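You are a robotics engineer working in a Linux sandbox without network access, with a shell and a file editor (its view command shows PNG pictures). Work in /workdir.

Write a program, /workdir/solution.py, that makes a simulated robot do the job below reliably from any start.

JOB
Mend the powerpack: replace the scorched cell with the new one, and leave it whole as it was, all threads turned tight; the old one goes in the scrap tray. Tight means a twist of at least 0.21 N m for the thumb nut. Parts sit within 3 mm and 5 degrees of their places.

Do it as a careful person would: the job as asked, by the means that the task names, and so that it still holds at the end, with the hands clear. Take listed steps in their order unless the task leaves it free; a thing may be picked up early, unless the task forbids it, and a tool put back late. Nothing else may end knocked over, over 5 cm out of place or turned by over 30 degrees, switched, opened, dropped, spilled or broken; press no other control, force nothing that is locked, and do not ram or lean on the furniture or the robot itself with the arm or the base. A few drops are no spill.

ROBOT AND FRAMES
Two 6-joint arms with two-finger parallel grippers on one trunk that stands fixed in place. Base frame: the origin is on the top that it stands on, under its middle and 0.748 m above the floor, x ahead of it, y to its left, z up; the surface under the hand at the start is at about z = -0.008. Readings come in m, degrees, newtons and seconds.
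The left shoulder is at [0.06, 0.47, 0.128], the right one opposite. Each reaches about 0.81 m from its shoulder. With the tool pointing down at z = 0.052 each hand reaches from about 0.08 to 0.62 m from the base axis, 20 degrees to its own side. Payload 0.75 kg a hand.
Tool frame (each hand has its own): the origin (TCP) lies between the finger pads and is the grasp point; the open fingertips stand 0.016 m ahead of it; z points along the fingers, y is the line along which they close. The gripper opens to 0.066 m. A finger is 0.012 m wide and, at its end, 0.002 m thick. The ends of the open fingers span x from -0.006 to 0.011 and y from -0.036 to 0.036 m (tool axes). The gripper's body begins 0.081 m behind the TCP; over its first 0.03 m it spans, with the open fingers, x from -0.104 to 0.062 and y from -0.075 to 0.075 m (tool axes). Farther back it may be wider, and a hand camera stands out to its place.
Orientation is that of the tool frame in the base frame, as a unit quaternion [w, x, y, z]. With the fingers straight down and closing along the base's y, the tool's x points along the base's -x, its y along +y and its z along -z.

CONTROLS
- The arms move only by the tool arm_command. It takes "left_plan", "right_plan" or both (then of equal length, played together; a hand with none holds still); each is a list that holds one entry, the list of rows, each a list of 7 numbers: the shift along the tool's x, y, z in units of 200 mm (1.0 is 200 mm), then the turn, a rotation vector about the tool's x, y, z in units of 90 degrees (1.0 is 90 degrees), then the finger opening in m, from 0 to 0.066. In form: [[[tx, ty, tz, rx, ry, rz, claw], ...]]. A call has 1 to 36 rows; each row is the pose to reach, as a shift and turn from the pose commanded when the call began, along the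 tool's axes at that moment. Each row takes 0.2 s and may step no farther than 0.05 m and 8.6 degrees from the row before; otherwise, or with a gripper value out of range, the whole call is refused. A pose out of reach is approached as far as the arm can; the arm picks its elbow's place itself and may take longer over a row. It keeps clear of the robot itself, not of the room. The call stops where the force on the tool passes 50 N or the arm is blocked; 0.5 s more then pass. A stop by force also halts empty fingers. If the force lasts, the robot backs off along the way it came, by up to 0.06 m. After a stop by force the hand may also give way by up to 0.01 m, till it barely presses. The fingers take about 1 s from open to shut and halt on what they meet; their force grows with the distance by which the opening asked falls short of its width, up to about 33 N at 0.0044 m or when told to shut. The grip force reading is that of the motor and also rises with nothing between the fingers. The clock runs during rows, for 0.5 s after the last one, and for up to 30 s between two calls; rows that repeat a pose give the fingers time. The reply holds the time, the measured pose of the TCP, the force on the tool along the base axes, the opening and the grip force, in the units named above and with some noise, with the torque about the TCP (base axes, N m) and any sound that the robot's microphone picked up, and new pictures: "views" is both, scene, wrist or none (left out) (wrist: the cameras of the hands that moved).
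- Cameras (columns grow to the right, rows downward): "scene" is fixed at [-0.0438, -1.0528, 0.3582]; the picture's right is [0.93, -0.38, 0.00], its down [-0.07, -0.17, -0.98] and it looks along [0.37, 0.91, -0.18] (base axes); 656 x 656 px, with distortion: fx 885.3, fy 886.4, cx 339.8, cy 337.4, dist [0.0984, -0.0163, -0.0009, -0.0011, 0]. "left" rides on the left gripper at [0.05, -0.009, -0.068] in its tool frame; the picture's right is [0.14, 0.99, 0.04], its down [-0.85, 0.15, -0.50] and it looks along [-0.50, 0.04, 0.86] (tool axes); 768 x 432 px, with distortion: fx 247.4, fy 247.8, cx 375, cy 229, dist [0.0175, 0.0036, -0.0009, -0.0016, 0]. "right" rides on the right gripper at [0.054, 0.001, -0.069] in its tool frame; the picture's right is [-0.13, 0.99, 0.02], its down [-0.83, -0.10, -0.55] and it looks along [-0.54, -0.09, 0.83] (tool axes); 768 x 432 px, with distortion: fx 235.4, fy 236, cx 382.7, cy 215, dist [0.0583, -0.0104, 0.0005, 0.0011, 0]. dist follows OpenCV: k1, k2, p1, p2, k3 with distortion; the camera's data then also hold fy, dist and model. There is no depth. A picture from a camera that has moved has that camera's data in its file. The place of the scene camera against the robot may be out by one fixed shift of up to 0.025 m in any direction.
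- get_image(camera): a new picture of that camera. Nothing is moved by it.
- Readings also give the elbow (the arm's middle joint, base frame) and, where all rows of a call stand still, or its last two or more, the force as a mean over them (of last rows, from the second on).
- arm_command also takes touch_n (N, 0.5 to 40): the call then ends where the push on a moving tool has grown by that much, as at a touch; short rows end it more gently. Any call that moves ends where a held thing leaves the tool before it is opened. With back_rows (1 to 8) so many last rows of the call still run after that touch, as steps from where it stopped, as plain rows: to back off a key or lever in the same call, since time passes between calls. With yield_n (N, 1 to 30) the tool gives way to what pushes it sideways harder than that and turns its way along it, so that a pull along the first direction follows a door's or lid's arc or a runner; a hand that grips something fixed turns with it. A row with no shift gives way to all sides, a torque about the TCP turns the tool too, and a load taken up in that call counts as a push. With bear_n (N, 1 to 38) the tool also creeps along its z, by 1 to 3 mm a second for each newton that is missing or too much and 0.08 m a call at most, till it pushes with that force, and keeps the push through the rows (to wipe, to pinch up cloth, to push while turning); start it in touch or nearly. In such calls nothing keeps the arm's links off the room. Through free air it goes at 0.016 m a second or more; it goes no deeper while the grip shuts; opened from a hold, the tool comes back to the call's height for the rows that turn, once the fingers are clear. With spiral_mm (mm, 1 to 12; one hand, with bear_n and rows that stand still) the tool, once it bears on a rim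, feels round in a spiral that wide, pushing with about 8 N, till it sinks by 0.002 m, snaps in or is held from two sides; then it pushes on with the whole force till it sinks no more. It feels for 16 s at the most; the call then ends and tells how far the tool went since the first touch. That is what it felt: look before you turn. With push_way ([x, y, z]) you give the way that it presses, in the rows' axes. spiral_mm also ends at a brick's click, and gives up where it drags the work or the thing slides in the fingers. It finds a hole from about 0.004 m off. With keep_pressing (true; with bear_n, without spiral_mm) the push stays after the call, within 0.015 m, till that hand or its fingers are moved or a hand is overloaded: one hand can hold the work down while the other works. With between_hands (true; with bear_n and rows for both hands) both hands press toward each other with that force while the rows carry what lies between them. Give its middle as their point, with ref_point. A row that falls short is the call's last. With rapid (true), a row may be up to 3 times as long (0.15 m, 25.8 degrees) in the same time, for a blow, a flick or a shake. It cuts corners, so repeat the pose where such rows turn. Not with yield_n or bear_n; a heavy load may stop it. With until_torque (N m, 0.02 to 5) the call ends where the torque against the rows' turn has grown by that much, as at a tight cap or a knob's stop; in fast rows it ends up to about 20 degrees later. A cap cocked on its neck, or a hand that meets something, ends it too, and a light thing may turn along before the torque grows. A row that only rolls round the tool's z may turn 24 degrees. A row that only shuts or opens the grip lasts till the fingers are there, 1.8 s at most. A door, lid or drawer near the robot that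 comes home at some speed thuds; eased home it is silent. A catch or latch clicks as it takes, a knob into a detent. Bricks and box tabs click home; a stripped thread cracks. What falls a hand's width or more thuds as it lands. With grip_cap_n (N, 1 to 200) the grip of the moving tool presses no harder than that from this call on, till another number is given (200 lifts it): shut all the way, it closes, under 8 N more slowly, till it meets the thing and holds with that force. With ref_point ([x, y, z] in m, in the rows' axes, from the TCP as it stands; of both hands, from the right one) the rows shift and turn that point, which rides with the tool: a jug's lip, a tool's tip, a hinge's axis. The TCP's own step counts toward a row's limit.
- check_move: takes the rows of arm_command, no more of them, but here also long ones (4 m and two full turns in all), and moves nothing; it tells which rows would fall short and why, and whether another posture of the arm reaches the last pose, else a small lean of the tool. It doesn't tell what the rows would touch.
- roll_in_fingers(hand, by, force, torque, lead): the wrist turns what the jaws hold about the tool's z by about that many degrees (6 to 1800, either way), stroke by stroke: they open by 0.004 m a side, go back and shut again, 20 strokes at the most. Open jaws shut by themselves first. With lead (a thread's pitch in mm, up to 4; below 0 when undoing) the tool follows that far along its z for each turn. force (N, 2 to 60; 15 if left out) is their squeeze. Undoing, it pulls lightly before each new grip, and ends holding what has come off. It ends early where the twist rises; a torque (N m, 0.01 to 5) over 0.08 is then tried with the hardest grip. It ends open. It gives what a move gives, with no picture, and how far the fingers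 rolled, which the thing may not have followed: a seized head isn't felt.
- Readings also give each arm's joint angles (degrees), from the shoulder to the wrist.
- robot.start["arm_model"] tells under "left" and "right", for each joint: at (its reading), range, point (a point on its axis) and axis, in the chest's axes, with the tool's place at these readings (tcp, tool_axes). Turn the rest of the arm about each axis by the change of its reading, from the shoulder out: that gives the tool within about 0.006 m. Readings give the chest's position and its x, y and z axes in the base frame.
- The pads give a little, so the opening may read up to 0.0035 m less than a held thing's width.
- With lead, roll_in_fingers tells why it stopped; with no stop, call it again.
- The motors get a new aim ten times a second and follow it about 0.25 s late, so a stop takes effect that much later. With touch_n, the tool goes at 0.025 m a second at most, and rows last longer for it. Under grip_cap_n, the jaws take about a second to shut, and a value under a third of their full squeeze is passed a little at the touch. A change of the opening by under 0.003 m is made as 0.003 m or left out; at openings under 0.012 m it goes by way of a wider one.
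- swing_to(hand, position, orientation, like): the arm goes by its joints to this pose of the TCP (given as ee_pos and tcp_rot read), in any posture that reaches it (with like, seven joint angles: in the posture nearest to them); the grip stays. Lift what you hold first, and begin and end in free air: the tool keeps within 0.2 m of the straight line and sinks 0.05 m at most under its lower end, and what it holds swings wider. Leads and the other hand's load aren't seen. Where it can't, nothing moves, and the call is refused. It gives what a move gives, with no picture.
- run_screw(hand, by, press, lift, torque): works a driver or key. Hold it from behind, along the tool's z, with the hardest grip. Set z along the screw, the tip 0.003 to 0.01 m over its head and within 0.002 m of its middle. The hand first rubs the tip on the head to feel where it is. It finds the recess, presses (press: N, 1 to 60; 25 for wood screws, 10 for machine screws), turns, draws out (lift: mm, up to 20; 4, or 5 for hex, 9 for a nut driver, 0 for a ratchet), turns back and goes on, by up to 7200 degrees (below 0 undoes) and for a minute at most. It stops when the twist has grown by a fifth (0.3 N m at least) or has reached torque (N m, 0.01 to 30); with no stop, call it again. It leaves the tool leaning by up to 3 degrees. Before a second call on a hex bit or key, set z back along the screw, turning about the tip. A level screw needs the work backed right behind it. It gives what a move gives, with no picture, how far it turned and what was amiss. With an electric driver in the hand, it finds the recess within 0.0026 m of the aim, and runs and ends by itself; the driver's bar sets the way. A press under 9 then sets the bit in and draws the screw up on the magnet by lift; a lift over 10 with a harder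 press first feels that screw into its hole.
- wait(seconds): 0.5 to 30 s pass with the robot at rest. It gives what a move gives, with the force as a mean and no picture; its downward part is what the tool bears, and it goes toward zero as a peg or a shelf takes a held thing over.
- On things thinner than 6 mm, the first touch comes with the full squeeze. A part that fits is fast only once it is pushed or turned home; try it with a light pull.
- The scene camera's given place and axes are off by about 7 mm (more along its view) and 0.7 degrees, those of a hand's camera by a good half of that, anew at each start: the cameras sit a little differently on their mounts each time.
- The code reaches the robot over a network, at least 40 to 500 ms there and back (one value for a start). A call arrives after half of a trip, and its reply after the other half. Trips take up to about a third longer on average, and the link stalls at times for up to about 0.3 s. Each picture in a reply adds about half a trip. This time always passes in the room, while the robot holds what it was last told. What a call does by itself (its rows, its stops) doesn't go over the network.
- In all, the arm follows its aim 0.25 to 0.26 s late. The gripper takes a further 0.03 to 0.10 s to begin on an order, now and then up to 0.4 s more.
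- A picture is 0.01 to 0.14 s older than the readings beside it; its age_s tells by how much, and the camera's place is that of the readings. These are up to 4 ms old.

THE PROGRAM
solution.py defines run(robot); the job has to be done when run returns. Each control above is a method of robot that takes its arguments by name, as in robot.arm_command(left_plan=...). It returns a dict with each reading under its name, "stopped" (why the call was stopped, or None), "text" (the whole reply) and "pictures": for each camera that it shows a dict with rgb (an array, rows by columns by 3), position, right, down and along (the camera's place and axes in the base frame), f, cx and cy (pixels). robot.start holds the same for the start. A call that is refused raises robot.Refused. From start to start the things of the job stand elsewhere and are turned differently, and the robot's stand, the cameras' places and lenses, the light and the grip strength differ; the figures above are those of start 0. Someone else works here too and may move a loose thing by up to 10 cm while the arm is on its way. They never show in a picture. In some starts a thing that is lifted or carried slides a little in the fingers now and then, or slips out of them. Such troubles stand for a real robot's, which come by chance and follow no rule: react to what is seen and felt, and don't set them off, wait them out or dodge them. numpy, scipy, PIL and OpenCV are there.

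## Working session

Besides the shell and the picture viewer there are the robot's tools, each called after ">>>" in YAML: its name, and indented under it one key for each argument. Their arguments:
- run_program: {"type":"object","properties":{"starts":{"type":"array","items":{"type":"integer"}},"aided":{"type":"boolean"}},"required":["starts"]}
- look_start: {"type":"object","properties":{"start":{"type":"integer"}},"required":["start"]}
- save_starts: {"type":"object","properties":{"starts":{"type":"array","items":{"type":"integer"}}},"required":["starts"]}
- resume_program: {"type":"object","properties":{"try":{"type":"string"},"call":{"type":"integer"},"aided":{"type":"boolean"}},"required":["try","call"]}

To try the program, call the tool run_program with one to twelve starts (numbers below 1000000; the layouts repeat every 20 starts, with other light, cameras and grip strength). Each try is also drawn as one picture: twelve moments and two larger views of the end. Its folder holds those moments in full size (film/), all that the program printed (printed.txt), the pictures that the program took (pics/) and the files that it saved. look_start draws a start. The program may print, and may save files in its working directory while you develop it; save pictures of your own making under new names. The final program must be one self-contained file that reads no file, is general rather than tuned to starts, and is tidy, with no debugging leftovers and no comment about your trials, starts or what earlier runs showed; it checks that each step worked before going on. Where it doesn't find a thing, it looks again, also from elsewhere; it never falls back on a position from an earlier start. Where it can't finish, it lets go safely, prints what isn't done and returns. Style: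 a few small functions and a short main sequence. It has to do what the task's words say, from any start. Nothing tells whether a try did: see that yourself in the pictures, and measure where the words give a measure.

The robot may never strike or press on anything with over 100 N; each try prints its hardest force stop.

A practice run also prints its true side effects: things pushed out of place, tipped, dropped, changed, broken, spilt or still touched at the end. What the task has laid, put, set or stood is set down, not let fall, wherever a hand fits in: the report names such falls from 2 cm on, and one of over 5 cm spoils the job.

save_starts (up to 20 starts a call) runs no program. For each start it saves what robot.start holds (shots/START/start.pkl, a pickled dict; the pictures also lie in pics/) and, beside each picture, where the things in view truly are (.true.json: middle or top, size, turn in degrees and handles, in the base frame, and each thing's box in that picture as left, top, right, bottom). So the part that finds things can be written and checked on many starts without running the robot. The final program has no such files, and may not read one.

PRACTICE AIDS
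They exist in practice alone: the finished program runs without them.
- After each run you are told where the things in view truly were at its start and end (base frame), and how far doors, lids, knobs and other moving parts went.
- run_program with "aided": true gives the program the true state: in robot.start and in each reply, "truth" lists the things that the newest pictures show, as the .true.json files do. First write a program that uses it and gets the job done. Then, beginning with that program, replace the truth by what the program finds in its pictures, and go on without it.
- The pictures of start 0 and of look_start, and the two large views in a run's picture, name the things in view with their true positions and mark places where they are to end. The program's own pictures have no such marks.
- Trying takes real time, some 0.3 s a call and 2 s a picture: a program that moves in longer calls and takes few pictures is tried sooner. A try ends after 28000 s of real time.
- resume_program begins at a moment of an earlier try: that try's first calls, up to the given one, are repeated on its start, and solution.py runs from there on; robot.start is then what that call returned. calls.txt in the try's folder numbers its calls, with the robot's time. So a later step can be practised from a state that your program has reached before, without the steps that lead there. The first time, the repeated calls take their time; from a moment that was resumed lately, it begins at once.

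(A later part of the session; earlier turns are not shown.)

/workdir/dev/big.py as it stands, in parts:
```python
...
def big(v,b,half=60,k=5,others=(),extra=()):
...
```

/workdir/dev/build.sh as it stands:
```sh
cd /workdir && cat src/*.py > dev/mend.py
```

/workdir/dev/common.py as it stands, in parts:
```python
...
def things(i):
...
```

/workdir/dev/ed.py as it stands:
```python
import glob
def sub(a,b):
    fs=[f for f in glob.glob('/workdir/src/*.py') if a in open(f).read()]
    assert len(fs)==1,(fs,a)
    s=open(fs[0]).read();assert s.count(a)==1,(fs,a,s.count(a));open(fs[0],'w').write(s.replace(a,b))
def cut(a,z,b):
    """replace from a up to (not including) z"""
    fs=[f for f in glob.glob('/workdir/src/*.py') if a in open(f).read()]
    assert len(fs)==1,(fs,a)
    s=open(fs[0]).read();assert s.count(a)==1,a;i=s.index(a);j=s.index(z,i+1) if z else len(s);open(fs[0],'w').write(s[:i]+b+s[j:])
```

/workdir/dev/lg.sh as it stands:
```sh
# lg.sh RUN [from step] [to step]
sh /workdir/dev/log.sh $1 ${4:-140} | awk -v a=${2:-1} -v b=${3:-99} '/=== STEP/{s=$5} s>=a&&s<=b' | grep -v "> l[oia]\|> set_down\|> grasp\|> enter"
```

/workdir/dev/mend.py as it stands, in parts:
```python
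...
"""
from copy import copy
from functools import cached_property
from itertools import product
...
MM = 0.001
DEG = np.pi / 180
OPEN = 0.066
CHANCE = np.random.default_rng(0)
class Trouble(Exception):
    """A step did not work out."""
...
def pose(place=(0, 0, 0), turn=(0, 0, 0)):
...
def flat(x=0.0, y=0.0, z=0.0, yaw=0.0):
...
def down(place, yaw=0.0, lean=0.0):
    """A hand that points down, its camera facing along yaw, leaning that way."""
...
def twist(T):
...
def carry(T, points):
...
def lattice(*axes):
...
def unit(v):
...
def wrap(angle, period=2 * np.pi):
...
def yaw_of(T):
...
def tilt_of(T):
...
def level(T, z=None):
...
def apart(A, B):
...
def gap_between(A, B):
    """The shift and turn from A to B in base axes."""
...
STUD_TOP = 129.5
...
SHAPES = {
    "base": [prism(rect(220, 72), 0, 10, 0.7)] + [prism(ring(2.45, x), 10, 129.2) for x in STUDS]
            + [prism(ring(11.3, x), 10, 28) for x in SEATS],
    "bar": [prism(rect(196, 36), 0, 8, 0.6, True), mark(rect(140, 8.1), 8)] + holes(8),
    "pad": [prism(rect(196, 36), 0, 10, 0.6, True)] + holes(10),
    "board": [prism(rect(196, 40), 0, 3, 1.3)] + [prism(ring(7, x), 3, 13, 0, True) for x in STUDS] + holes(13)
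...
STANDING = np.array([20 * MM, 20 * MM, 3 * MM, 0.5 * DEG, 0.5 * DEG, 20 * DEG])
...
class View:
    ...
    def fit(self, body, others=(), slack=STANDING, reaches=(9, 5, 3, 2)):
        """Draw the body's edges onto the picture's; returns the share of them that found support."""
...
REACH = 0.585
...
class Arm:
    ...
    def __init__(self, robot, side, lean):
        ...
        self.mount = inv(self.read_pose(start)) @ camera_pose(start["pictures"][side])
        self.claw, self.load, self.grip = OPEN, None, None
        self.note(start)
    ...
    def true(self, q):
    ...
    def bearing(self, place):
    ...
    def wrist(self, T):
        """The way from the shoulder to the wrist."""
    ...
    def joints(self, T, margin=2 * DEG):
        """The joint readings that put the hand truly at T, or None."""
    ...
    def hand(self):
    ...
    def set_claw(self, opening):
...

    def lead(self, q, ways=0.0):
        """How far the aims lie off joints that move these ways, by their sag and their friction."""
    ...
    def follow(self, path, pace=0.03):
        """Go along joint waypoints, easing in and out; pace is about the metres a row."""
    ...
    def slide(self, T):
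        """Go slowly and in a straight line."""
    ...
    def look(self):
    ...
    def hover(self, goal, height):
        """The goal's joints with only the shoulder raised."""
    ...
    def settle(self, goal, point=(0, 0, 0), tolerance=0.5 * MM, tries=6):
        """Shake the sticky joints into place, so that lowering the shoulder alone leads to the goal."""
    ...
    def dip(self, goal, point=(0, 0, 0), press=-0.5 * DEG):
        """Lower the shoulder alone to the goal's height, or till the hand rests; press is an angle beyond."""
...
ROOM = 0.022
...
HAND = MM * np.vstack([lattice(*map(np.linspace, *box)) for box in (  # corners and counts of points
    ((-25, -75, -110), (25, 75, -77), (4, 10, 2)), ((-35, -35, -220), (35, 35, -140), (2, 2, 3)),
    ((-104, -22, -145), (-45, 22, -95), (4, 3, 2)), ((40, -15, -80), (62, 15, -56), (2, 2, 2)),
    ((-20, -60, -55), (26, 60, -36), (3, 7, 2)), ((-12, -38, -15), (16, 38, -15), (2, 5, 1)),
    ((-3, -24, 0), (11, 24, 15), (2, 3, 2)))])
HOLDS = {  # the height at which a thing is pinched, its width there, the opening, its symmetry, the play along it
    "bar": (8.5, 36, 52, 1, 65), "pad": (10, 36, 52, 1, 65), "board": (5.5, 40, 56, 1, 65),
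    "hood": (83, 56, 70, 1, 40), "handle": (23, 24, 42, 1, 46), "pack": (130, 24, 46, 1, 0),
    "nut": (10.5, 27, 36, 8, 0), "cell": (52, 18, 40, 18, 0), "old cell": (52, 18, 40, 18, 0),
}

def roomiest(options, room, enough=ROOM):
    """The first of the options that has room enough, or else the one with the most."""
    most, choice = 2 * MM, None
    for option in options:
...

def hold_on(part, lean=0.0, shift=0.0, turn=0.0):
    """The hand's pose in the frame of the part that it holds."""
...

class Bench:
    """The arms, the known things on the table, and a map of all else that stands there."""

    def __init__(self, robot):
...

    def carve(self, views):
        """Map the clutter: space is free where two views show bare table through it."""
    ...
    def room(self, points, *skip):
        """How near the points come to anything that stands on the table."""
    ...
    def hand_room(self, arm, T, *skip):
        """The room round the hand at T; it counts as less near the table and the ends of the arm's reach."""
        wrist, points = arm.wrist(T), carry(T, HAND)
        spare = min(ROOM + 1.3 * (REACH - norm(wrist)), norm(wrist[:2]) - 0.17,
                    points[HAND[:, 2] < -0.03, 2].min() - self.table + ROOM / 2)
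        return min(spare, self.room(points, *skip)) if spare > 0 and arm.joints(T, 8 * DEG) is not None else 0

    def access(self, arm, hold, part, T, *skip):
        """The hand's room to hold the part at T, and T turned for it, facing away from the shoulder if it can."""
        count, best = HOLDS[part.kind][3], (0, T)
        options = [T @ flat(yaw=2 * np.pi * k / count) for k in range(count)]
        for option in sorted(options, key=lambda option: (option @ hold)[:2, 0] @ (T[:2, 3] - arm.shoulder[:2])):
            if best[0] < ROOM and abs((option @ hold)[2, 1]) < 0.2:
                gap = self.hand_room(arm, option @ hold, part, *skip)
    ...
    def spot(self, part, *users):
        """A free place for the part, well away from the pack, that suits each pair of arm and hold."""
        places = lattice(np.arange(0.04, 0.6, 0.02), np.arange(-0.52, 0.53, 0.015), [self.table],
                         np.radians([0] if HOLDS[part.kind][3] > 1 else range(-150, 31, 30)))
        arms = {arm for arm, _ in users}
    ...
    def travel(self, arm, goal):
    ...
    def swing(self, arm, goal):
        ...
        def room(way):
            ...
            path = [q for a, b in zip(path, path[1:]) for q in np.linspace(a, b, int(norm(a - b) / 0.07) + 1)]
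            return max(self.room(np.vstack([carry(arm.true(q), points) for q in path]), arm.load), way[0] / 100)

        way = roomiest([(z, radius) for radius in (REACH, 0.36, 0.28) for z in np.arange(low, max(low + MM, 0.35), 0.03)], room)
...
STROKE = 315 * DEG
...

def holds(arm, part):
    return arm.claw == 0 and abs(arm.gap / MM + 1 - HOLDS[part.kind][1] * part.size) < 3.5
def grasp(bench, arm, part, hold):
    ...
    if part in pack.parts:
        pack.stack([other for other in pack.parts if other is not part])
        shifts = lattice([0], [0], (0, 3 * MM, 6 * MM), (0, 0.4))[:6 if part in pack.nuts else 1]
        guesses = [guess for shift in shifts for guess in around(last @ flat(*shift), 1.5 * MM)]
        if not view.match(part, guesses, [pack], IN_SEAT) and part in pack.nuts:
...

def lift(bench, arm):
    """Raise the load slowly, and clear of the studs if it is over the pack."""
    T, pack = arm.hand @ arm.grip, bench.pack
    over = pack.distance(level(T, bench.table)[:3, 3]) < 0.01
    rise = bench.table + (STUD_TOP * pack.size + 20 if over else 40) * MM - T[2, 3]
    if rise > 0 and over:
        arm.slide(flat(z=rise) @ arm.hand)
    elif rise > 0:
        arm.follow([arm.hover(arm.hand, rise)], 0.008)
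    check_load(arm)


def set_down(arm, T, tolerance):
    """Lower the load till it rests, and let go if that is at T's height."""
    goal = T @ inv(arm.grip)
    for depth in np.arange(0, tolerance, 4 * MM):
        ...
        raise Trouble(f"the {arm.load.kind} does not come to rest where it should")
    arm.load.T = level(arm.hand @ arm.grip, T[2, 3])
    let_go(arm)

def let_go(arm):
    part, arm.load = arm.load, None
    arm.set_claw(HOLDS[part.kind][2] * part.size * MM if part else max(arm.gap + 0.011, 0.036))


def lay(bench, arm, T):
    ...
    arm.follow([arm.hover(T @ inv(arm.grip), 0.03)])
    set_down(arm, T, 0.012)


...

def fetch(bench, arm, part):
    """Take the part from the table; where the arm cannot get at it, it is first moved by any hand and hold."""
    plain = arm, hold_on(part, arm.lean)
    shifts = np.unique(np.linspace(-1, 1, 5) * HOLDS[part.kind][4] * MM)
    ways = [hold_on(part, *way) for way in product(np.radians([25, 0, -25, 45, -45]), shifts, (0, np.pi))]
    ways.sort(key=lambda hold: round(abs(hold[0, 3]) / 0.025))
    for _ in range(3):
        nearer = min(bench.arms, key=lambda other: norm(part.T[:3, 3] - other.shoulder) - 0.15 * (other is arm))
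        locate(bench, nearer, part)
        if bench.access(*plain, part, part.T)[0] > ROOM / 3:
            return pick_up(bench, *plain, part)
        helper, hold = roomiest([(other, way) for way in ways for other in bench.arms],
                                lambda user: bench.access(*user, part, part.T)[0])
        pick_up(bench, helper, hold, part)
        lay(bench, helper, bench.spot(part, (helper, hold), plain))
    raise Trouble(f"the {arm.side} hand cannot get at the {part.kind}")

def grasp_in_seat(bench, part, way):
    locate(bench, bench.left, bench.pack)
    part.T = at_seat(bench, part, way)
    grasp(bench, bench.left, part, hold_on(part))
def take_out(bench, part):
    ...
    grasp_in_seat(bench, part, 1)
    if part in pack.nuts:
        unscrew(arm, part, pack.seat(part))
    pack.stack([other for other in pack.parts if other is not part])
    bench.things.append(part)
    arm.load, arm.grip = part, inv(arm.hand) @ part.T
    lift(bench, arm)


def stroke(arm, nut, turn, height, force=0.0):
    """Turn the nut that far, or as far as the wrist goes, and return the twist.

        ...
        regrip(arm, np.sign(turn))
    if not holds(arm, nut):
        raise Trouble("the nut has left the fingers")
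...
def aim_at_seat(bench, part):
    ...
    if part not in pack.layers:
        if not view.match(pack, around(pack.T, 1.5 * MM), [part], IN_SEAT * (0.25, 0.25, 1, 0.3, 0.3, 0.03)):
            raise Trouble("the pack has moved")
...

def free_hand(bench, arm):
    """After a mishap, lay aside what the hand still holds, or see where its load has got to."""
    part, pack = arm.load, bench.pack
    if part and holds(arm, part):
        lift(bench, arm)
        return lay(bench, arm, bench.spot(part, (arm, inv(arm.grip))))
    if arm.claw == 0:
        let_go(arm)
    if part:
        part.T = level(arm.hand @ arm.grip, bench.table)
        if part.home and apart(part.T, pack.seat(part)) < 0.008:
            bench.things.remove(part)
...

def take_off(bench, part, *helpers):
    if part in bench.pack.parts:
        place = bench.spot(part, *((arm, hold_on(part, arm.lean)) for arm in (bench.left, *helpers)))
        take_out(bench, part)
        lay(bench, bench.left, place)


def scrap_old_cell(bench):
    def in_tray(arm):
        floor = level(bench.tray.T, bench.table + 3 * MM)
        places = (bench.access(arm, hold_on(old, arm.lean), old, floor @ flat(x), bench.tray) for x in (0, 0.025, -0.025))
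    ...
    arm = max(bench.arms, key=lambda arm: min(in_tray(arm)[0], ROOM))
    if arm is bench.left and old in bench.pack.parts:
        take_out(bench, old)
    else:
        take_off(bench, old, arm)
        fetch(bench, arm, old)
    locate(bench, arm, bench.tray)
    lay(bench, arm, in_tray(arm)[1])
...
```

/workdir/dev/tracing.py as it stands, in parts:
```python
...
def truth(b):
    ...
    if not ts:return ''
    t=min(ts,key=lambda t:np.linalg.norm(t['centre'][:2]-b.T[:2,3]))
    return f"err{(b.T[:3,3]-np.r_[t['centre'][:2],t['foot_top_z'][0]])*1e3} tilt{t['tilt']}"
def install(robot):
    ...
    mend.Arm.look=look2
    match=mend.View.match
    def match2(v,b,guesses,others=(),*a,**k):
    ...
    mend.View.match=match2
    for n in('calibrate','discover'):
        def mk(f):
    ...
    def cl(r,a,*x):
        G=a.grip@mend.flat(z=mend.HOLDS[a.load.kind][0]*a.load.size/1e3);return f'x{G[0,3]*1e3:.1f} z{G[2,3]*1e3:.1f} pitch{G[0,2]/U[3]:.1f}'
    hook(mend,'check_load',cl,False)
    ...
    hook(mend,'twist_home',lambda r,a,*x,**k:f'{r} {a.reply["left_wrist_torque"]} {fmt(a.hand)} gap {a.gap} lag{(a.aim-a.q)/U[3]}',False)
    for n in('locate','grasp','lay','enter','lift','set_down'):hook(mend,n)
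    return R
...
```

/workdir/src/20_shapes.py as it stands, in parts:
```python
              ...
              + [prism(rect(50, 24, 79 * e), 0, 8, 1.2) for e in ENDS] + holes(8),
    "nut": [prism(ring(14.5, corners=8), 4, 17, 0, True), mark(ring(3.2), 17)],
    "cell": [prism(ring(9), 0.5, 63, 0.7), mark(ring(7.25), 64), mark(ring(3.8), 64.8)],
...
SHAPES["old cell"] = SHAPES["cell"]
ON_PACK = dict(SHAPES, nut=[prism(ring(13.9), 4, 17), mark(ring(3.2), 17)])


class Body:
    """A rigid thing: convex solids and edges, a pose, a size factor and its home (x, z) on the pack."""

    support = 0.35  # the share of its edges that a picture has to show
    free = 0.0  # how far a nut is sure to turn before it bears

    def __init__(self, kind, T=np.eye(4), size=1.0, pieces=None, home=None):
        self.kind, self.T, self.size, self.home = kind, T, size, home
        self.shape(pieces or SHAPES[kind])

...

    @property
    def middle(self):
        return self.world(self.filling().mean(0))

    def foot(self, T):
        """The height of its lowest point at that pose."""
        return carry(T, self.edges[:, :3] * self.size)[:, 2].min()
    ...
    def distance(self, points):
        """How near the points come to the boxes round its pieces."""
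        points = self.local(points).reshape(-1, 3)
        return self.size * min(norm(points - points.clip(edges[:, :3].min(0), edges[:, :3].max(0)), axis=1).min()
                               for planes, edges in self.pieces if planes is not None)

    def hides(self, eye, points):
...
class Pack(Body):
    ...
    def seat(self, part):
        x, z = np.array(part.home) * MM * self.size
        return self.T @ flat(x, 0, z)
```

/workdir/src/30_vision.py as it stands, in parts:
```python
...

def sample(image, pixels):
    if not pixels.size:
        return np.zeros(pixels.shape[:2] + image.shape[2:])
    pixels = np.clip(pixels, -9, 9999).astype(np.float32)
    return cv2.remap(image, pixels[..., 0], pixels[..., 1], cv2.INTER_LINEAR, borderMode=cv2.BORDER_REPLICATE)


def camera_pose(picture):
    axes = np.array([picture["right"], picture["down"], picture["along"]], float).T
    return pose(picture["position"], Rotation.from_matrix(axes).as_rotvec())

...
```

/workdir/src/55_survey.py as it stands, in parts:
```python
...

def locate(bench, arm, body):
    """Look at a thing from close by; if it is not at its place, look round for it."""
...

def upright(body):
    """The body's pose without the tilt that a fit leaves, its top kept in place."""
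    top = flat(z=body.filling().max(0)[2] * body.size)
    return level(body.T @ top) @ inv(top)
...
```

View /tmp/a.png

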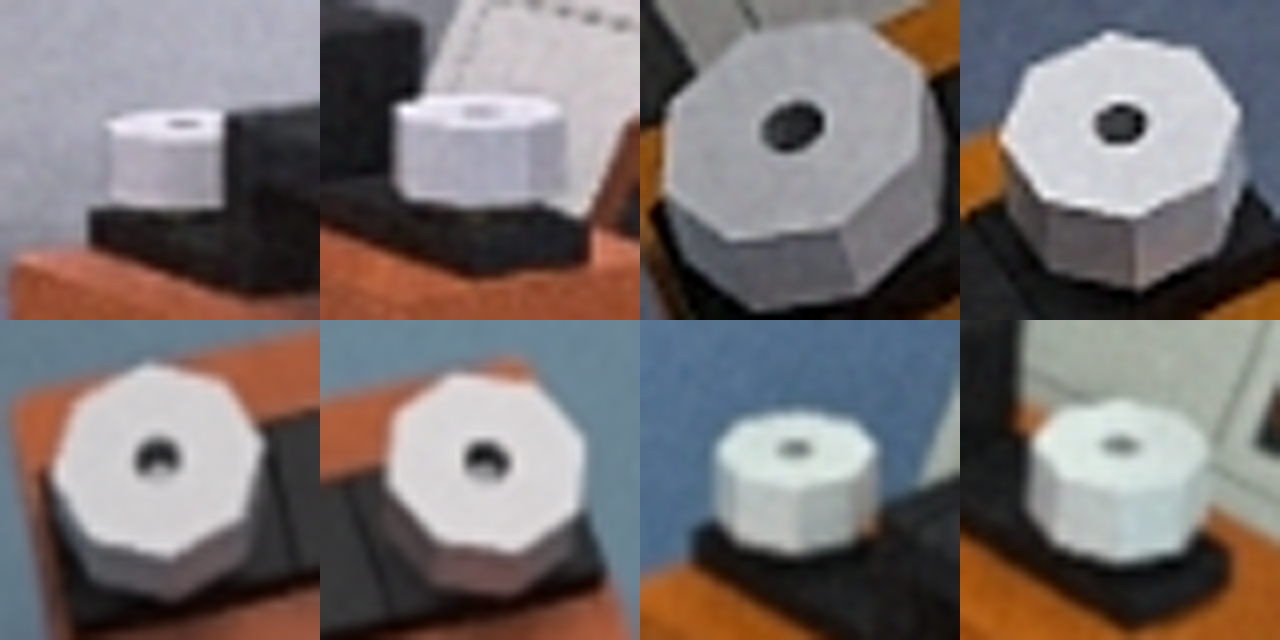

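```bash
cd /workdir/dev; python - <<'E'
from ed import *
sub('from copy import copy\n','from collections import namedtuple\nfrom copy import copy\n')
sub('''    "nut": [prism(ring(14.5, corners=8), 4, 17, 0, True), mark(ring(3.2), 17)],''',
'''    "nut": [prism(ring(14.5, corners=8), 4, 17, 0, True), prism(ring(7.5), 0, 4, 0, True), mark(ring(3.2), 17)],''')
sub('''ON_PACK = dict(SHAPES, nut=[prism(ring(13.9), 4, 17), mark(ring(3.2), 17)])
''','''ON_PACK = dict(SHAPES, nut=[prism(ring(13.9), 4, 17), mark(ring(3.2), 17)])

# A thing is pinched at a height where it has a width, the fingers opening wider by the clearance.
# A plate may be pinched anywhere within its play, and also edgewise, at a height where it has a thickness.
Pinch = namedtuple("Pinch", "height width clearance symmetry play edge thickness", defaults=(1, 0, 0, 0))
PINCHES = {
    "bar": Pinch(8.5, 36, 16, 1, 65, 4, 8), "pad": Pinch(10, 36, 16, 1, 65, 5, 10),
    "board": Pinch(5.5, 40, 16, 1, 73, 1.5, 3), "handle": Pinch(23, 24, 18, 1, 46, 28, 11.6),
    "hood": Pinch(76, 56, 14, 1, 40), "pack": Pinch(130, 24, 22), "nut": Pinch(10.5, 27, 9, 8),
    "cell": Pinch(44, 18, 22, 18), "old cell": Pinch(44, 18, 22, 18),
}
''')
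sub('''    free = 0.0  # how far a nut is sure to turn before it bears
''','''    free = 0.0  # how far a nut is sure to turn before it bears
    astray = False  # whether it has left the place where it was last seen or put
''')
sub('''    @property
    def middle(self):''','''    @property
    def pinch(self):
        return PINCHES[self.kind]

    @property
    def middle(self):''')
sub('''        points = self.local(points).reshape(-1, 3)
        return self.size * min(norm(points - points.clip(edges[:, :3].min(0), edges[:, :3].max(0)), axis=1).min()
                               for planes, edges in self.pieces if planes is not None)
''','''        points = self.local(points).reshape(-1, 3)
        boxes = [(edges[:, :3].min(0), edges[:, :3].max(0)) for planes, edges in self.pieces if planes is not None]
        return self.size * min(norm(points - points.clip(*box), axis=1).min() for box in boxes)
''')
sub('''        return self.T @ flat(x, 0, z)
''','''        return self.T @ flat(x, 0, z)

    def seats(self, part):
        """Whether the part lies in its seat; a nut may ride on the top of its stud."""
        gap = gap_between(self.seat(part), part.T)
        in_line = part.pinch.symmetry > 1 or abs(wrap(gap[5], np.pi)) < 4 * DEG
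        low = gap[2] < (12 if part in self.nuts else 5) * MM
        return in_line and low and norm(gap[:2]) < 5 * MM and tilt_of(part.T) < 12 * DEG
''')
cut('HOLDS = {','\n\ndef roomiest','')
cut('def hold_on(','\n\nclass Bench','''def hold_on(part, lean=0.0, shift=0.0, turn=0.0, roll=0.0):
    """The hand's pose in the frame of the part that it holds; rolled to the side, it holds it edgewise."""
    height, out = (part.pinch.edge, part.pinch.width / 2 - 8) if roll else (part.pinch.height, 0)
    pinch = pose(np.array([shift, 0, height]) * part.size * MM, (roll, 0, 0)) @ down((0, 0, out * MM), turn, lean)
    return pinch @ flat((-1 if part.kind == "nut" else -3) * MM, 0, -8 * MM)


def all_holds(part):
    """The holds on a part as it lies, those first that bring it nearest to standing."""
    if part.pinch.symmetry > 1:
        return [hold_on(part, lean) for lean in np.radians([25, 0, -25, 45, -45, 135, -135, 90, -90])]
    shifts = np.array([0, 0.5, -0.5, 1, -1]) * part.pinch.play
    leans, rolls = np.radians([0, 25, -25, 45, -45, 180]), np.radians([0, 90, -90] if part.pinch.edge else [0])
    holds = [hold_on(part, lean, shift, *rest) for shift, lean, *rest in product(shifts, leans, (0, np.pi), rolls)]
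    return [hold for hold in holds if abs((part.T @ hold)[2, 1]) < 0.72]


def attitude(part, hold):
    """How a part is laid down from that hold: on its foot, or as near to that as the hand can lean."""
    x, y, z = -hold[:3, 2]
    if part.pinch.symmetry > 1:
        T = pose(turn=(0, -np.sign(x) * np.pi / 2 * (z < 0.5), 0))
    else:
        roll, most = np.arctan2(y, z), (62 if part.kind == "handle" else 45) * DEG
        T = pose(turn=((roll - np.clip(roll, -most, most)), 0, 0))
    return flat(z=-part.foot(T)) @ T
''')
sub('''    def carve(self, views):''','''    def nearest(self, place, favourite=None):
        return min(self.arms, key=lambda arm: abs(norm(place - arm.shoulder) - 0.35) - 0.15 * (arm is favourite))

    def stands(self, thing):
        return tilt_of(thing.T) < DEG and thing.T[2, 3] < self.table + 6 * MM

    def attach(self, part):
        self.things.remove(part)
        self.pack.stack(self.pack.parts + [part])

    def detach(self, part, astray=False):
        self.things.append(part)
        self.pack.stack([other for other in self.pack.parts if other is not part])
        part.free, part.astray = 0.0, astray

    def carve(self, views):''')
sub('''        wrist, points = arm.wrist(T), carry(T, HAND)
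        spare = min(ROOM + 1.3 * (REACH - norm(wrist)), norm(wrist[:2]) - 0.17,
                    points[HAND[:, 2] < -0.03, 2].min() - self.table + ROOM / 2)
        return min(spare, self.room(points, *skip)) if spare > 0 and arm.joints(T, 8 * DEG) is not None else 0
''','''        wrist, points = arm.wrist(T), carry(T, HAND)
        spare = min(ROOM + 1.3 * (REACH - norm(wrist)), norm(wrist[:2]) - 0.17)
        if spare <= 0 or points[HAND[:, 2] < -0.03, 2].min() < self.table + 2 * MM or arm.joints(T, 8 * DEG) is None:
            return 0
        return min(spare, self.room(points, *skip))
''')
sub('it counts as less near the table and the ends','it counts as less near the ends')
sub('count, best = HOLDS[part.kind][3], (0, T)','count, best = part.pinch.symmetry, (0, T)')
sub('if best[0] < ROOM and abs((option @ hold)[2, 1]) < 0.2:','if best[0] < ROOM and (count == 1 or abs((option @ hold)[2, 1]) < 0.15):')
sub('[0] if HOLDS[part.kind][3] > 1','[0] if part.pinch.symmetry > 1')
sub('''            return max(self.room(np.vstack([carry(arm.true(q), points) for q in path]), arm.load), way[0] / 100)
''','''            swept = np.vstack([carry(arm.true(q), points) for q in path])
            return max(min(self.room(swept, arm.load), swept[:, 2].min() - self.table + 0.01), way[0] / 100)
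''')
cut('def locate(','\n\ndef upright','''def seek(bench, body):
    """Look for a thing from three sides, at its last place and round about; a part may have tumbled."""
    slack = STANDING if body in (bench.pack, bench.tray) else TUMBLED
    hints = [bench.pack.seat(body) @ flat(z=z) for z in (0, 7 * MM)] if body.home else []
    near, shift = True, 0
    for _ in range(6):
        point = np.r_[body.middle[:2] + shift, bench.table + 0.02]
        arm = bench.nearest(point)
        views = [bench.view(arm, point, arm.bearing(point) + turn, 0.13 if near else 0.22) for turn in (-1.7, 0, 1.7)]
        found = find(views, body, bench.others(body), 0.15 if near else 0.35, slack, hints) > 0
        if found and near and norm((body.middle - point)[:2]) < 0.06:
            return lay_to_rest(bench, body)
        near, shift = found, CHANCE.uniform(-0.12, 0.12, 2) * (not found)
    raise Trouble(f"the {body.kind} is not to be seen")


def lay_to_rest(bench, body):
    """Tidy the pose of a thing that has been found: level or on its side, on the table or in its seat."""
    body.astray = False
    if tilt_of(body.T) < 5 * DEG:
        body.T = upright(body)
    elif body.pinch.symmetry > 1 and tilt_of(body.T) < 165 * DEG:
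        body.T = body.T @ flat(yaw=np.arctan2(body.T[2, 1], body.T[2, 0]))
    gap = body.foot(body.T) - bench.table
    body.T = flat(z=-gap * (gap < 4 * MM)) @ body.T
    if body.home and bench.pack.seats(body):
        bench.attach(body)
        raise Trouble(f"the {body.kind} lies in its seat")


def locate(bench, arm, body):
    """Look at a thing from close by; if it is not at its place, seek it."""
    for _ in range(4):
        if body.astray:
            seek(bench, body)
        if not bench.stands(body):
            return
        body.T = last = level(body.T, bench.table)
        top = body.world(body.filling().max(0) * (0, 0, 0.8))
        yaw = arm.bearing(top) if body is bench.tray else yaw_of(bench.access(arm, hold_on(body, arm.lean), body, last)[1])
        body.astray = not find([bench.view(arm, top, yaw)], body, bench.others(body))
        body.T = upright(body)
        if not body.astray and apart(body.T, last) < 0.015:
            return
    raise Trouble(f"the {body.kind} is not to be seen")
''')
cut('def holds(','\n\ndef lift','''def aim_in_seat(bench, view, part):
    """Correct the pose of a part on the pack by the view."""
    last, pack, nut = part.T, copy(bench.pack), part.kind == "nut"
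    pack.stack([other for other in pack.parts if other is not part])
    shifts = lattice([0], [0], (0, 3 * MM, 6 * MM), (0, 0.4))[:6 if nut else 1]
    guesses = [guess for shift in shifts for guess in around(last @ flat(*shift), 1.5 * MM)]
    if not match([view], part, guesses, [pack], IN_SEAT) and nut:
        bench.detach(part, astray=True)
        raise Trouble("the nut is not to be seen on its stud")
    part.T = level(upright(part), last[2, 3] + 2 * MM if nut else None)


def aim_on_table(bench, view, part):
    """Correct the pose of a loose part by the view."""
    last, others = part.T, bench.others(part)
    if bench.stands(part):
        seen = find([view], part, others)
        part.T = upright(part)
    else:
        seen = match([view], part, around(last, 2 * MM), others, np.repeat([MM, 0.5 * DEG], 3), True)
    part.astray = not seen
    if part.astray or apart(part.T, last) > 0.012:
        raise Trouble(f"the {part.kind} has moved")


def grasp(bench, arm, part, hold):
    """Come down on the part, after a last look, and shut the fingers on it."""
    last, pinch = part.T, part.pinch
    arm.span = (pinch.thickness if abs(hold[2, 1]) > 0.5 else pinch.width) * part.size * MM
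    arm.claw = arm.span + pinch.clearance * MM
    bench.travel(arm, arm.true(arm.hover(last @ hold, 0.048)))
    (aim_in_seat if part in bench.pack.parts else aim_on_table)(bench, arm.look(), part)
    if pinch.symmetry > 1:
        spin = yaw_of(inv(part.T) @ last)
        part.T = part.T @ flat(yaw=spin - wrap(spin, np.pi / 4) * (part.kind == "nut"))
    goal = part.T @ hold
    arm.follow([arm.hover(goal, 0.04)])
    arm.settle(goal)
    part.astray = True
    arm.dip(goal)
    if arm.hand[2, 3] > goal[2, 3] + 7 * MM:
        raise Trouble(f"the fingers do not get round the {part.kind}")
    arm.set_claw(0)
    if not arm.holds():
        raise Trouble(f"the fingers missed the {part.kind}")
    part.astray = False


def check_load(arm, *others):
    """Make sure that the load is in the fingers, and see how it sits there; they centre and square it."""
    part = arm.load
    if not arm.holds():
        raise Trouble(f"the {part.kind} has slipped out")
    if abs(arm.grip[1, 1]) < 0.5:
        return None
    square = pose(turn=np.cross(arm.grip[:3, 1], (0, np.sign(arm.grip[1, 1]), 0))) @ arm.grip
    arm.grip = flat(y=-square[1, 3]) @ square
    view, lengthwise = arm.look(), 0.15 * MM if part.pinch.play else 2 * MM
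    slides = np.arange(0, part.filling(margin=7 * MM)[:, 2].max() - part.pinch.height * MM, 3 * MM)
    match([view], part, [flat(z=-slide) @ part.T for slide in slides], others,
          np.array([lengthwise, 0.3 * MM, 2 * MM, 0.5 * DEG, 1.5 * DEG, 0.3 * DEG]))
    arm.grip = inv(arm.hand) @ part.T
    return view
''')
sub('self.claw, self.load, self.grip = OPEN, None, None','self.claw, self.span, self.load, self.grip = OPEN, 0.0, None, None')
sub('''    def lead(self, q, ways=0.0):''','''    def holds(self):
        """Whether the fingers are shut on something as wide as the span that they went for."""
        return self.claw == 0 and abs(self.gap + MM - self.span) < min(3.5 * MM, self.span / 2)

    def lead(self, q, ways=0.0):''')
cut('def lift(','\n\ndef set_down','''def lift(bench, arm):
    """Raise the load slowly, and clear of the studs if it is over the pack."""
    part, pack = arm.load, bench.pack
    part.T = arm.hand @ arm.grip
    over = pack.distance(part.world(part.filling()) * (1, 1, 0)) < 0.012
    rise = bench.table + (STUD_TOP * pack.size + 20 if over else 40) * MM - part.foot(part.T)
    if rise > 0 and over:
        arm.slide(flat(z=rise) @ arm.hand)
    elif rise > 0:
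        arm.follow([arm.hover(arm.hand, rise)], 0.008)
    check_load(arm)
''')
sub('''    arm.load.T = level(arm.hand @ arm.grip, T[2, 3])
''','''    arm.load.T = flat(*(arm.hand - goal)[:2, 3]) @ T
''')
sub('''    arm.set_claw(HOLDS[part.kind][2] * part.size * MM if part else max(arm.gap + 0.011, 0.036))
''','''    arm.set_claw(max(arm.gap, arm.span) + (part.pinch.clearance if part else 10) * MM)
''')
sub('''    set_down(arm, T, 0.012)
''','''    arm.load.astray = not bench.stands(Body(arm.load.kind, T))
    set_down(arm, T, 0.012)
    if abs(arm.hand[2, 1]) > 0.3:  # a finger lies under the part
        arm.slide(flat(*(-0.04 * unit(arm.hand[:2, 2])), 3 * MM) @ arm.hand)


def lay_aside(bench, arm, *users):
    """Lay the load on a free place, as near to standing as its hold allows."""
    tilt = attitude(arm.load, inv(arm.grip))
    lay(bench, arm, bench.spot(arm.load, (arm, tilt @ inv(arm.grip)), *users) @ tilt)
''')
sub('not bench.stands(Body(arm.load.kind, T))','tilt_of(T) > DEG')
cut('def fetch(','\n\ndef grasp_in_seat','''def fetch(bench, arm, part):
    """Take the part; if it has tumbled or is out of the arm's reach, it is first set out by any hand and hold."""
    if part in bench.pack.parts:
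        return take_out(bench, part)
    plain = arm, hold_on(part, arm.lean)
    for _ in range(4):
        locate(bench, bench.nearest(part.middle, arm), part)
        if bench.stands(part) and bench.access(*plain, part, part.T)[0] > ROOM / 3:
            return pick_up(bench, *plain, part)
        helper, hold = roomiest([(other, hold) for hold in all_holds(part) for other in bench.arms],
                                lambda user: bench.access(*user, part, part.T)[0], ROOM / 2)
        pick_up(bench, helper, hold, part)
        lay_aside(bench, helper, plain)
    raise Trouble(f"the {arm.side} hand cannot get at the {part.kind}")
''')
sub('''    pack.stack([other for other in pack.parts if other is not part])
    bench.things.append(part)
''','''    bench.detach(part)
''')
sub('if not holds(arm, nut):','if not arm.holds():')
sub('if not view.match(pack, around(pack.T, 1.5 * MM)','if not match([view], pack, around(pack.T, 1.5 * MM)')
sub('''    if part in pack.nuts:
        part.free = 6 * STROKE
        stroke(arm, part, -STROKE, seat[2, 3])
        let_go(arm)
    else:
        arm.slide(flat(z=8 * MM) @ seat @ inv(arm.grip))
        set_down(arm, seat, 4.5 * MM)
    bench.things.remove(part)
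    pack.stack(pack.parts + [part])
''','''    if part not in pack.nuts:
        arm.slide(flat(z=8 * MM) @ seat @ inv(arm.grip))
        set_down(arm, seat, 4.5 * MM)
    bench.attach(part)
    if part in pack.nuts:
        arm.load, part.free = None, 6 * STROKE
        stroke(arm, part, -STROKE, seat[2, 3])
        let_go(arm)
''')
cut('def free_hand(',None,'''def free_hand(bench, arm):
    """After a mishap, lay aside what the hand still holds, or note where its load went astray."""
    if arm.load and arm.holds():
        lift(bench, arm)
        return lay_aside(bench, arm)
    if arm.load:
        arm.load.T, arm.load.astray = level(arm.hand @ arm.grip, bench.table), True
    if arm.claw == 0:
        let_go(arm)

''')
cut('def take_off(','\n\ndef scrap','''def take_off(bench, part, *helpers):
    place = bench.spot(part, *((arm, hold_on(part, arm.lean)) for arm in (bench.left, *helpers)))
    fetch(bench, bench.left, part)
    lay(bench, bench.left, place)
''')
sub('''    if arm is bench.left and old in bench.pack.parts:
        take_out(bench, old)
    else:
        take_off(bench, old, arm)
        fetch(bench, arm, old)
''','''    if arm is bench.right and old in bench.pack.parts:
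        take_off(bench, old, arm)
    fetch(bench, arm, old)
''')
E
grep -n "HOLDS\|view\.find\|view\.match\|holds(arm" ../src/*.py
python - <<'E'
import re
s=open('/workdir/dev/tracing.py').read()
i=s.index("    match=mend.View.match");j=s.index("    for n in('calibrate'")
s=s[:i]+'''    match=mend.match
    def match2(vs,b,guesses,others,*a,**k):
        T0=b.T;s=match(vs,b,guesses,others,*a,**k)
        for v in vs:
            if not hasattr(v,'im'):v.im=v.picture['rgb'].copy()
            if s or not quiet[0]:
                draw(v.im,v,b,(0,255,0) if s else (255,0,255),others);cv2.imwrite(f'ov/{v.n}.jpg',v.im[:,:,::-1],[1,92])
            if not quiet[0]:
                with open(f'ov/{v.n}.pkl','ab') as f:pickle.dump((b,T0,guesses,others,a,k,s),f)
        if not quiet[0]:
            log('match',b.kind,f'{s:.2f} c{v.colour_share(b,others):.2f}','d',mend.twist(np.linalg.inv(T0)@b.T)/U,truth(b),f'mytilt{mend.tilt_of(b.T)/U[3]:.0f}'*(len(vs)>1))
        return s
    mend.match=match2
'''+s[j:]
s=s.replace("mend.HOLDS[a.load.kind][0]","a.load.pinch.height").replace("for n in('locate','grasp'","for n in('seek','lay_aside','locate','grasp'")
s=s.replace('''    t=min(ts,key=lambda t:np.linalg.norm(t['centre'][:2]-b.T[:2,3]))
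    return f"err{(b.T[:3,3]-np.r_[t['centre'][:2],t['foot_top_z'][0]])*1e3} tilt{t['tilt']}"''','''    t=min(ts,key=lambda t:np.linalg.norm(t['centre'][:2]-b.middle[:2]))
    return f"err{(np.r_[b.middle[:2],b.foot(b.T)]-np.r_[t['centre'][:2],t['foot_top_z'][0]])*1e3} tilt{t['tilt']}"''')
open('/workdir/dev/tracing.py','w').write(s)
E
sh build.sh; python -c "import mend"; sh lg.sh 043 9 10 | tail -30
```

```text
[271 p68] set_claw gap 0.0167
[273 p69] match old cell 0.42 c0.67 d [0.3 0.1 -1. 0.1 0.9 -0. ] err[-2.9 -6.3 16.3] tilt2
[273 p69] check_load x2.9 z10.2 pitch-24.7
[275 p70] match tray 0.78 c0.89 d [4.2 -0.4 1.7 -0. 0.4 0. ] 
[277 p71] match old cell 0.51 c0.86 d [-0.1 0.1 -6.8 0.1 0.5 0. ] err[-3.7 -7.5 12.2] tilt5
[277 p71] check_load x5.6 z16.5 pitch-25.2
[279 p71] dip [-0.1 2.6 12.1 1.2 -1.1 0. ] lag2.43
[279 p71] TROUBLE in set_down the old cell does not come to rest where it should
[281 p72] match old cell 0.54 c0.78 d [-0.9 -0.2 1.8 -0.1 0.6 0. ] err[-4.5 -7.2 12.5] tilt2
[281 p72] check_load x5.1 z14.8 pitch-25.7
[281 p72] spot [120. 5. -0.6 0. 0. 100. ]
[282 p72] arm_command STOP stopped in row 12 (right hand): the held thing left the tool; the commanded pose is now the measured one
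[283 p72] TROUBLE in lay stopped in row 12 (right hand): the held thing left the tool; the commanded pose is now the measured one
[286 p73] match old cell 0.00 c0.04 d [0. 0. 0. 0. 0. 0.] err[-20.8 -52.9 3.4] tilt90
[288 p74] match old cell 0.00 c0.01 d [0. 0. 0. 0. 0. 0.] err[-20.8 -52.9 3.4] tilt90
[290 p75] match old cell 0.00 c0.00 d [0. 0. 0. 0. 0. 0.] err[-20.8 -52.9 3.4] tilt90
[293 p76] match old cell 0.00 c0.00 d [0. 0. 0. 0. 0. 0.] err[-20.8 -52.9 3.4] tilt90
[293 p76] TROUBLE in locate the old cell is not to be seen
[295 p77] match old cell 0.00 c0.07 d [0. 0. 0. 0. 0. 0.] err[-20.8 -52.9 3.4] tilt90
[297 p78] match old cell 0.00 c0.00 d [0. 0. 0. 0. 0. 0.] err[-20.8 -52.9 3.4] tilt90
[299 p79] match old cell 0.00 c0.00 d [0. 0. 0. 0. 0. 0.] err[-20.8 -52.9 3.4] tilt90
[302 p80] match old cell 0.00 c0.00 d [0. 0. 0. 0. 0. 0.] err[-20.8 -52.9 3.4] tilt90
[302 p80] TROUBLE in locate the old cell is not to be seen
[304 p81] match old cell 0.00 c0.06 d [0. 0. 0. 0. 0. 0.] err[-20.8 -52.9 3.4] tilt90
[306 p82] match old cell 0.00 c0.01 d [0. 0. 0. 0. 0. 0.] err[-20.8 -52.9 3.4] tilt90
[308 p83] match old cell 0.00 c0.00 d [0. 0. 0. 0. 0. 0.] err[-20.8 -52.9 3.4] tilt90
[311 p84] match old cell 0.00 c0.00 d [0. 0. 0. 0. 0. 0.] err[-20.8 -52.9 3.4] tilt90
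[311 p84] TROUBLE in locate the old cell is not to be seen
[311 p84] === STEP 10 clear_hands t956 cpu8
[312 p84] END t963 cpu8
```

```bash
cd /workdir/dev; cat > t_tumble.py <<'E'
from rm import *
from big import big
import time
n,p,B=state('043',9);ims=[]
for kind in('old cell','cell'):
  for ns in((74,75,76),(78,79,80),(73,75,76)):
    vs=[mkview(load('043',k)[0]) for k in ns]
    b=Body(kind,load('043',73)[1][0][0].T,B.pack.size);oth=[t for t in B.things if t.kind!='cell']
    t=time.time();s=find(vs,b,oth,0.35,TUMBLED);print(kind,ns,f'{s:.2f}',err(vs[0],b),round(tilt_of(b.T)/DEG),b.T[:3,2],f'{time.time()-t:.1f}s')
    ims.append(big(vs[0],b,30,6))
montage(ims,3,360)
E
python t_tumble.py
```

```text
Traceback (most recent call last):
  File "/workdir/dev/t_tumble.py", line 9, in <module>
    t=time.time();s=find(vs,b,oth,0.35,TUMBLED);print(kind,ns,f'{s:.2f}',err(vs[0],b),round(tilt_of(b.T)/DEG),b.T[:3,2],f'{time.time()-t:.1f}s')
                    ~~~~^^^^^^^^^^^^^^^^^^^^^^^
  File "/workdir/dev/mend.py", line 479, in find
    last, places = body.T, search(views, body, others, radius, slack)
                           ~~~~~~^^^^^^^^^^^^^^^^^^^^^^^^^^^^^^^^^^^^
  File "/workdir/dev/mend.py", line 460, in search
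    seeds = seeds[sum(view.shows(seeds) * view.read(probes[view][0][0], seeds) for view in views) > 0.4 * len(views)]
                  ~~~^^^^^^^^^^^^^^^^^^^^^^^^^^^^^^^^^^^^^^^^^^^^^^^^^^^^^^^^^^^^^^^^^^^^^^^^^^^^
  File "/workdir/dev/mend.py", line 460, in <genexpr>
    seeds = seeds[sum(view.shows(seeds) * view.read(probes[view][0][0], seeds) for view in views) > 0.4 * len(views)]
                                          ~~~~~~~~~^^^^^^^^^^^^^^^^^^^^^^^^^^^
  File "/workdir/dev/mend.py", line 351, in read
    return sample(image, self.project(points)[None])[0]
           ~~~~~~^^^^^^^^^^^^^^^^^^^^^^^^^^^^^^^^^^^
  File "/workdir/dev/mend.py", line 493, in sample
    return cv2.remap(image, pixels[..., 0], pixels[..., 1], cv2.INTER_LINEAR, borderMode=cv2.BORDER_REPLICATE)
           ~~~~~~~~~^^^^^^^^^^^^^^^^^^^^^^^^^^^^^^^^^^^^^^^^^^^^^^^^^^^^^^^^^^^^^^^^^^^^^^^^^^^^^^^^^^^^^^^^^^
cv2.error: OpenCV(4.12.0) /io/opencv/modules/imgproc/src/imgwarp.cpp:1713: error: (-215:Assertion failed) dst.cols < SHRT_MAX && dst.rows < SHRT_MAX && src.cols < SHRT_MAX && src.rows < SHRT_MAX in function 'remap'
```

View /tmp/a.png

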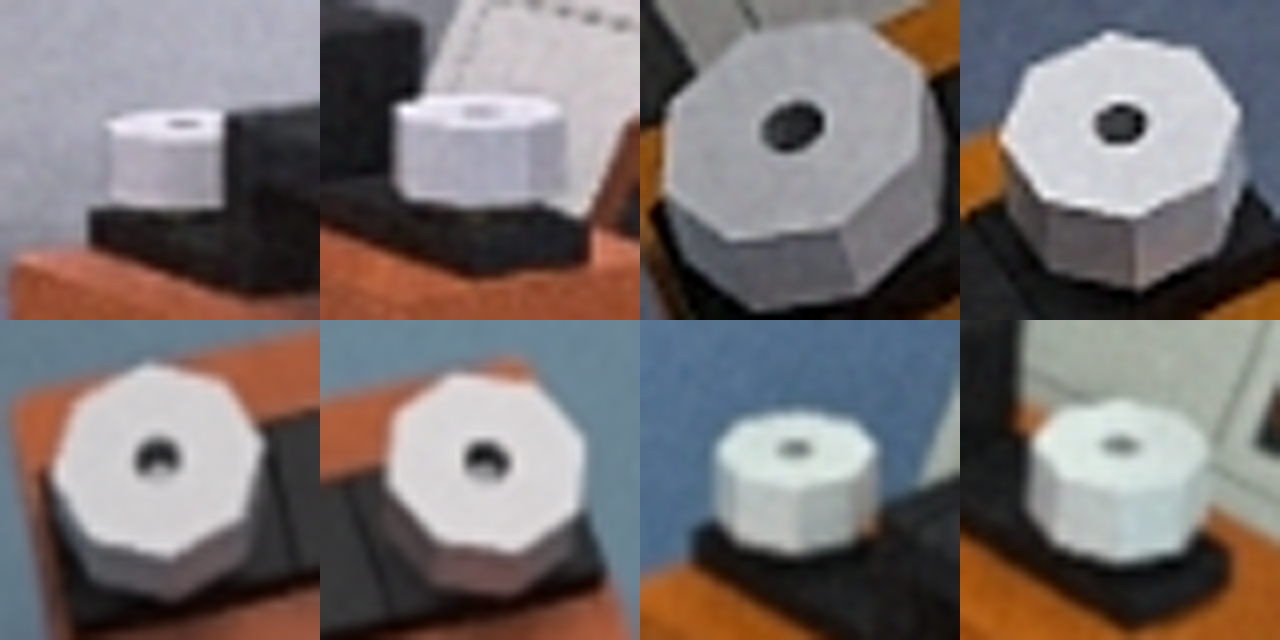

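```bash
cd /workdir/dev; python - <<'E'
from ed import *
cut('def sample(','\n\ndef camera_pose','''def sample(image, pixels):
    grid = np.resize(np.clip(pixels, -9, 9999).astype(np.float32), (pixels.size // 200 + 1, 100, 2))
    values = cv2.remap(image, grid, None, cv2.INTER_LINEAR, borderMode=cv2.BORDER_REPLICATE)
    return np.resize(values, pixels.shape[:-1] + image.shape[2:])
''')
sub('sample(image, self.project(points)[None])[0]','sample(image, self.project(points))')
E
sh build.sh; python t_tumble.py
```

```text
old cell (74, 75, 76) 0.79 [-4.4 -7.  -1. ] 91 [ 0.7  0.7 -0. ] 1.4s
old cell (78, 79, 80) 0.74 [-4.7 -7.1  0.1] 90 [ 0.7  0.7 -0. ] 1.3s
old cell (73, 75, 76) 0.70 [-4.7 -6.8 -0.1] 90 [0.7 0.7 0. ] 1.4s
cell (74, 75, 76) 0.79 [-4.3 -7.3  0.2] 88 [-0.9  0.5  0. ] 1.3s
cell (78, 79, 80) 0.72 [-4.9 -7.2  0.8] 90 [-0.9  0.5  0. ] 1.4s
cell (73, 75, 76) 0.00 [-20.8 -52.9  23.2] 0 [0. 0. 1.] 1.3s
```

View /tmp/a.png

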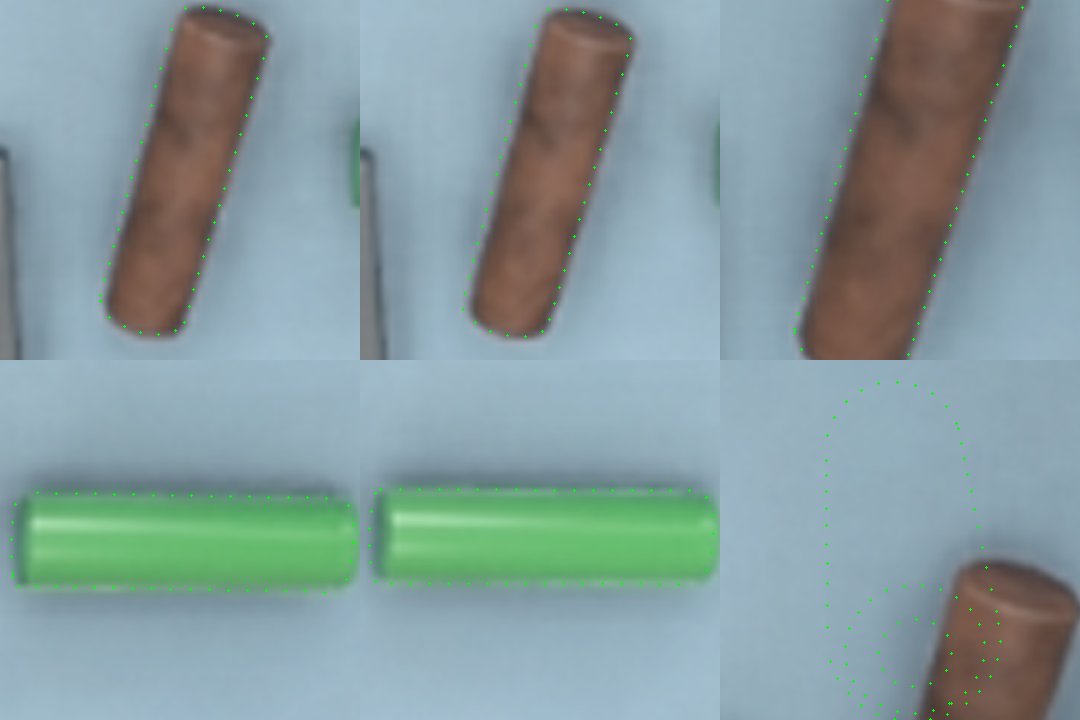

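```bash
cd /workdir/dev; cat > t_ends.py <<'E'
from rm import *
from big import big
n,p,B=state('043',9);ims=[]
vs=[mkview(load('043',k)[0]) for k in (73,74,75,76)]
for kind in('cell','old cell'):
    b=Body(kind,load('043',73)[1][0][0].T,B.pack.size);oth=[t for t in B.things if t.kind!='cell']
    s=find(vs[1:],b,oth,0.35,TUMBLED);T=b.T
    for G in(T,T@pose((0,0,.064*b.size),(np.pi,0,0))):
        b.T=G;print(kind,fit(vs[1:],b,oth,TUMBLED),b.T[:3,2]);
        for v in vs:
            c=copy(b);print('   ',round(fit([v],c,oth,TUMBLED/30),2),end='')
        print()
    b.T=T;b.outline=lambda *a:(np.zeros((1,3)),0)
    ims+=[big(v,b,32,6) for v in vs]
montage(ims,4,340)
E
python t_ends.py
```

```text
cell 0.7907304667653382 [-0.9  0.5  0. ]
    0.76    0.76    0.76    0.72
cell 0.6977337905855524 [ 0.9 -0.5 -0. ]
    0.66    0.72    0.69    0.73
old cell 0.7976467897497128 [ 0.7  0.7 -0. ]
    0.85    0.87    0.81    0.82
old cell 0.7813391496253621 [-0.7 -0.7 -0. ]
    0.81    0.83    0.81    0.81
```

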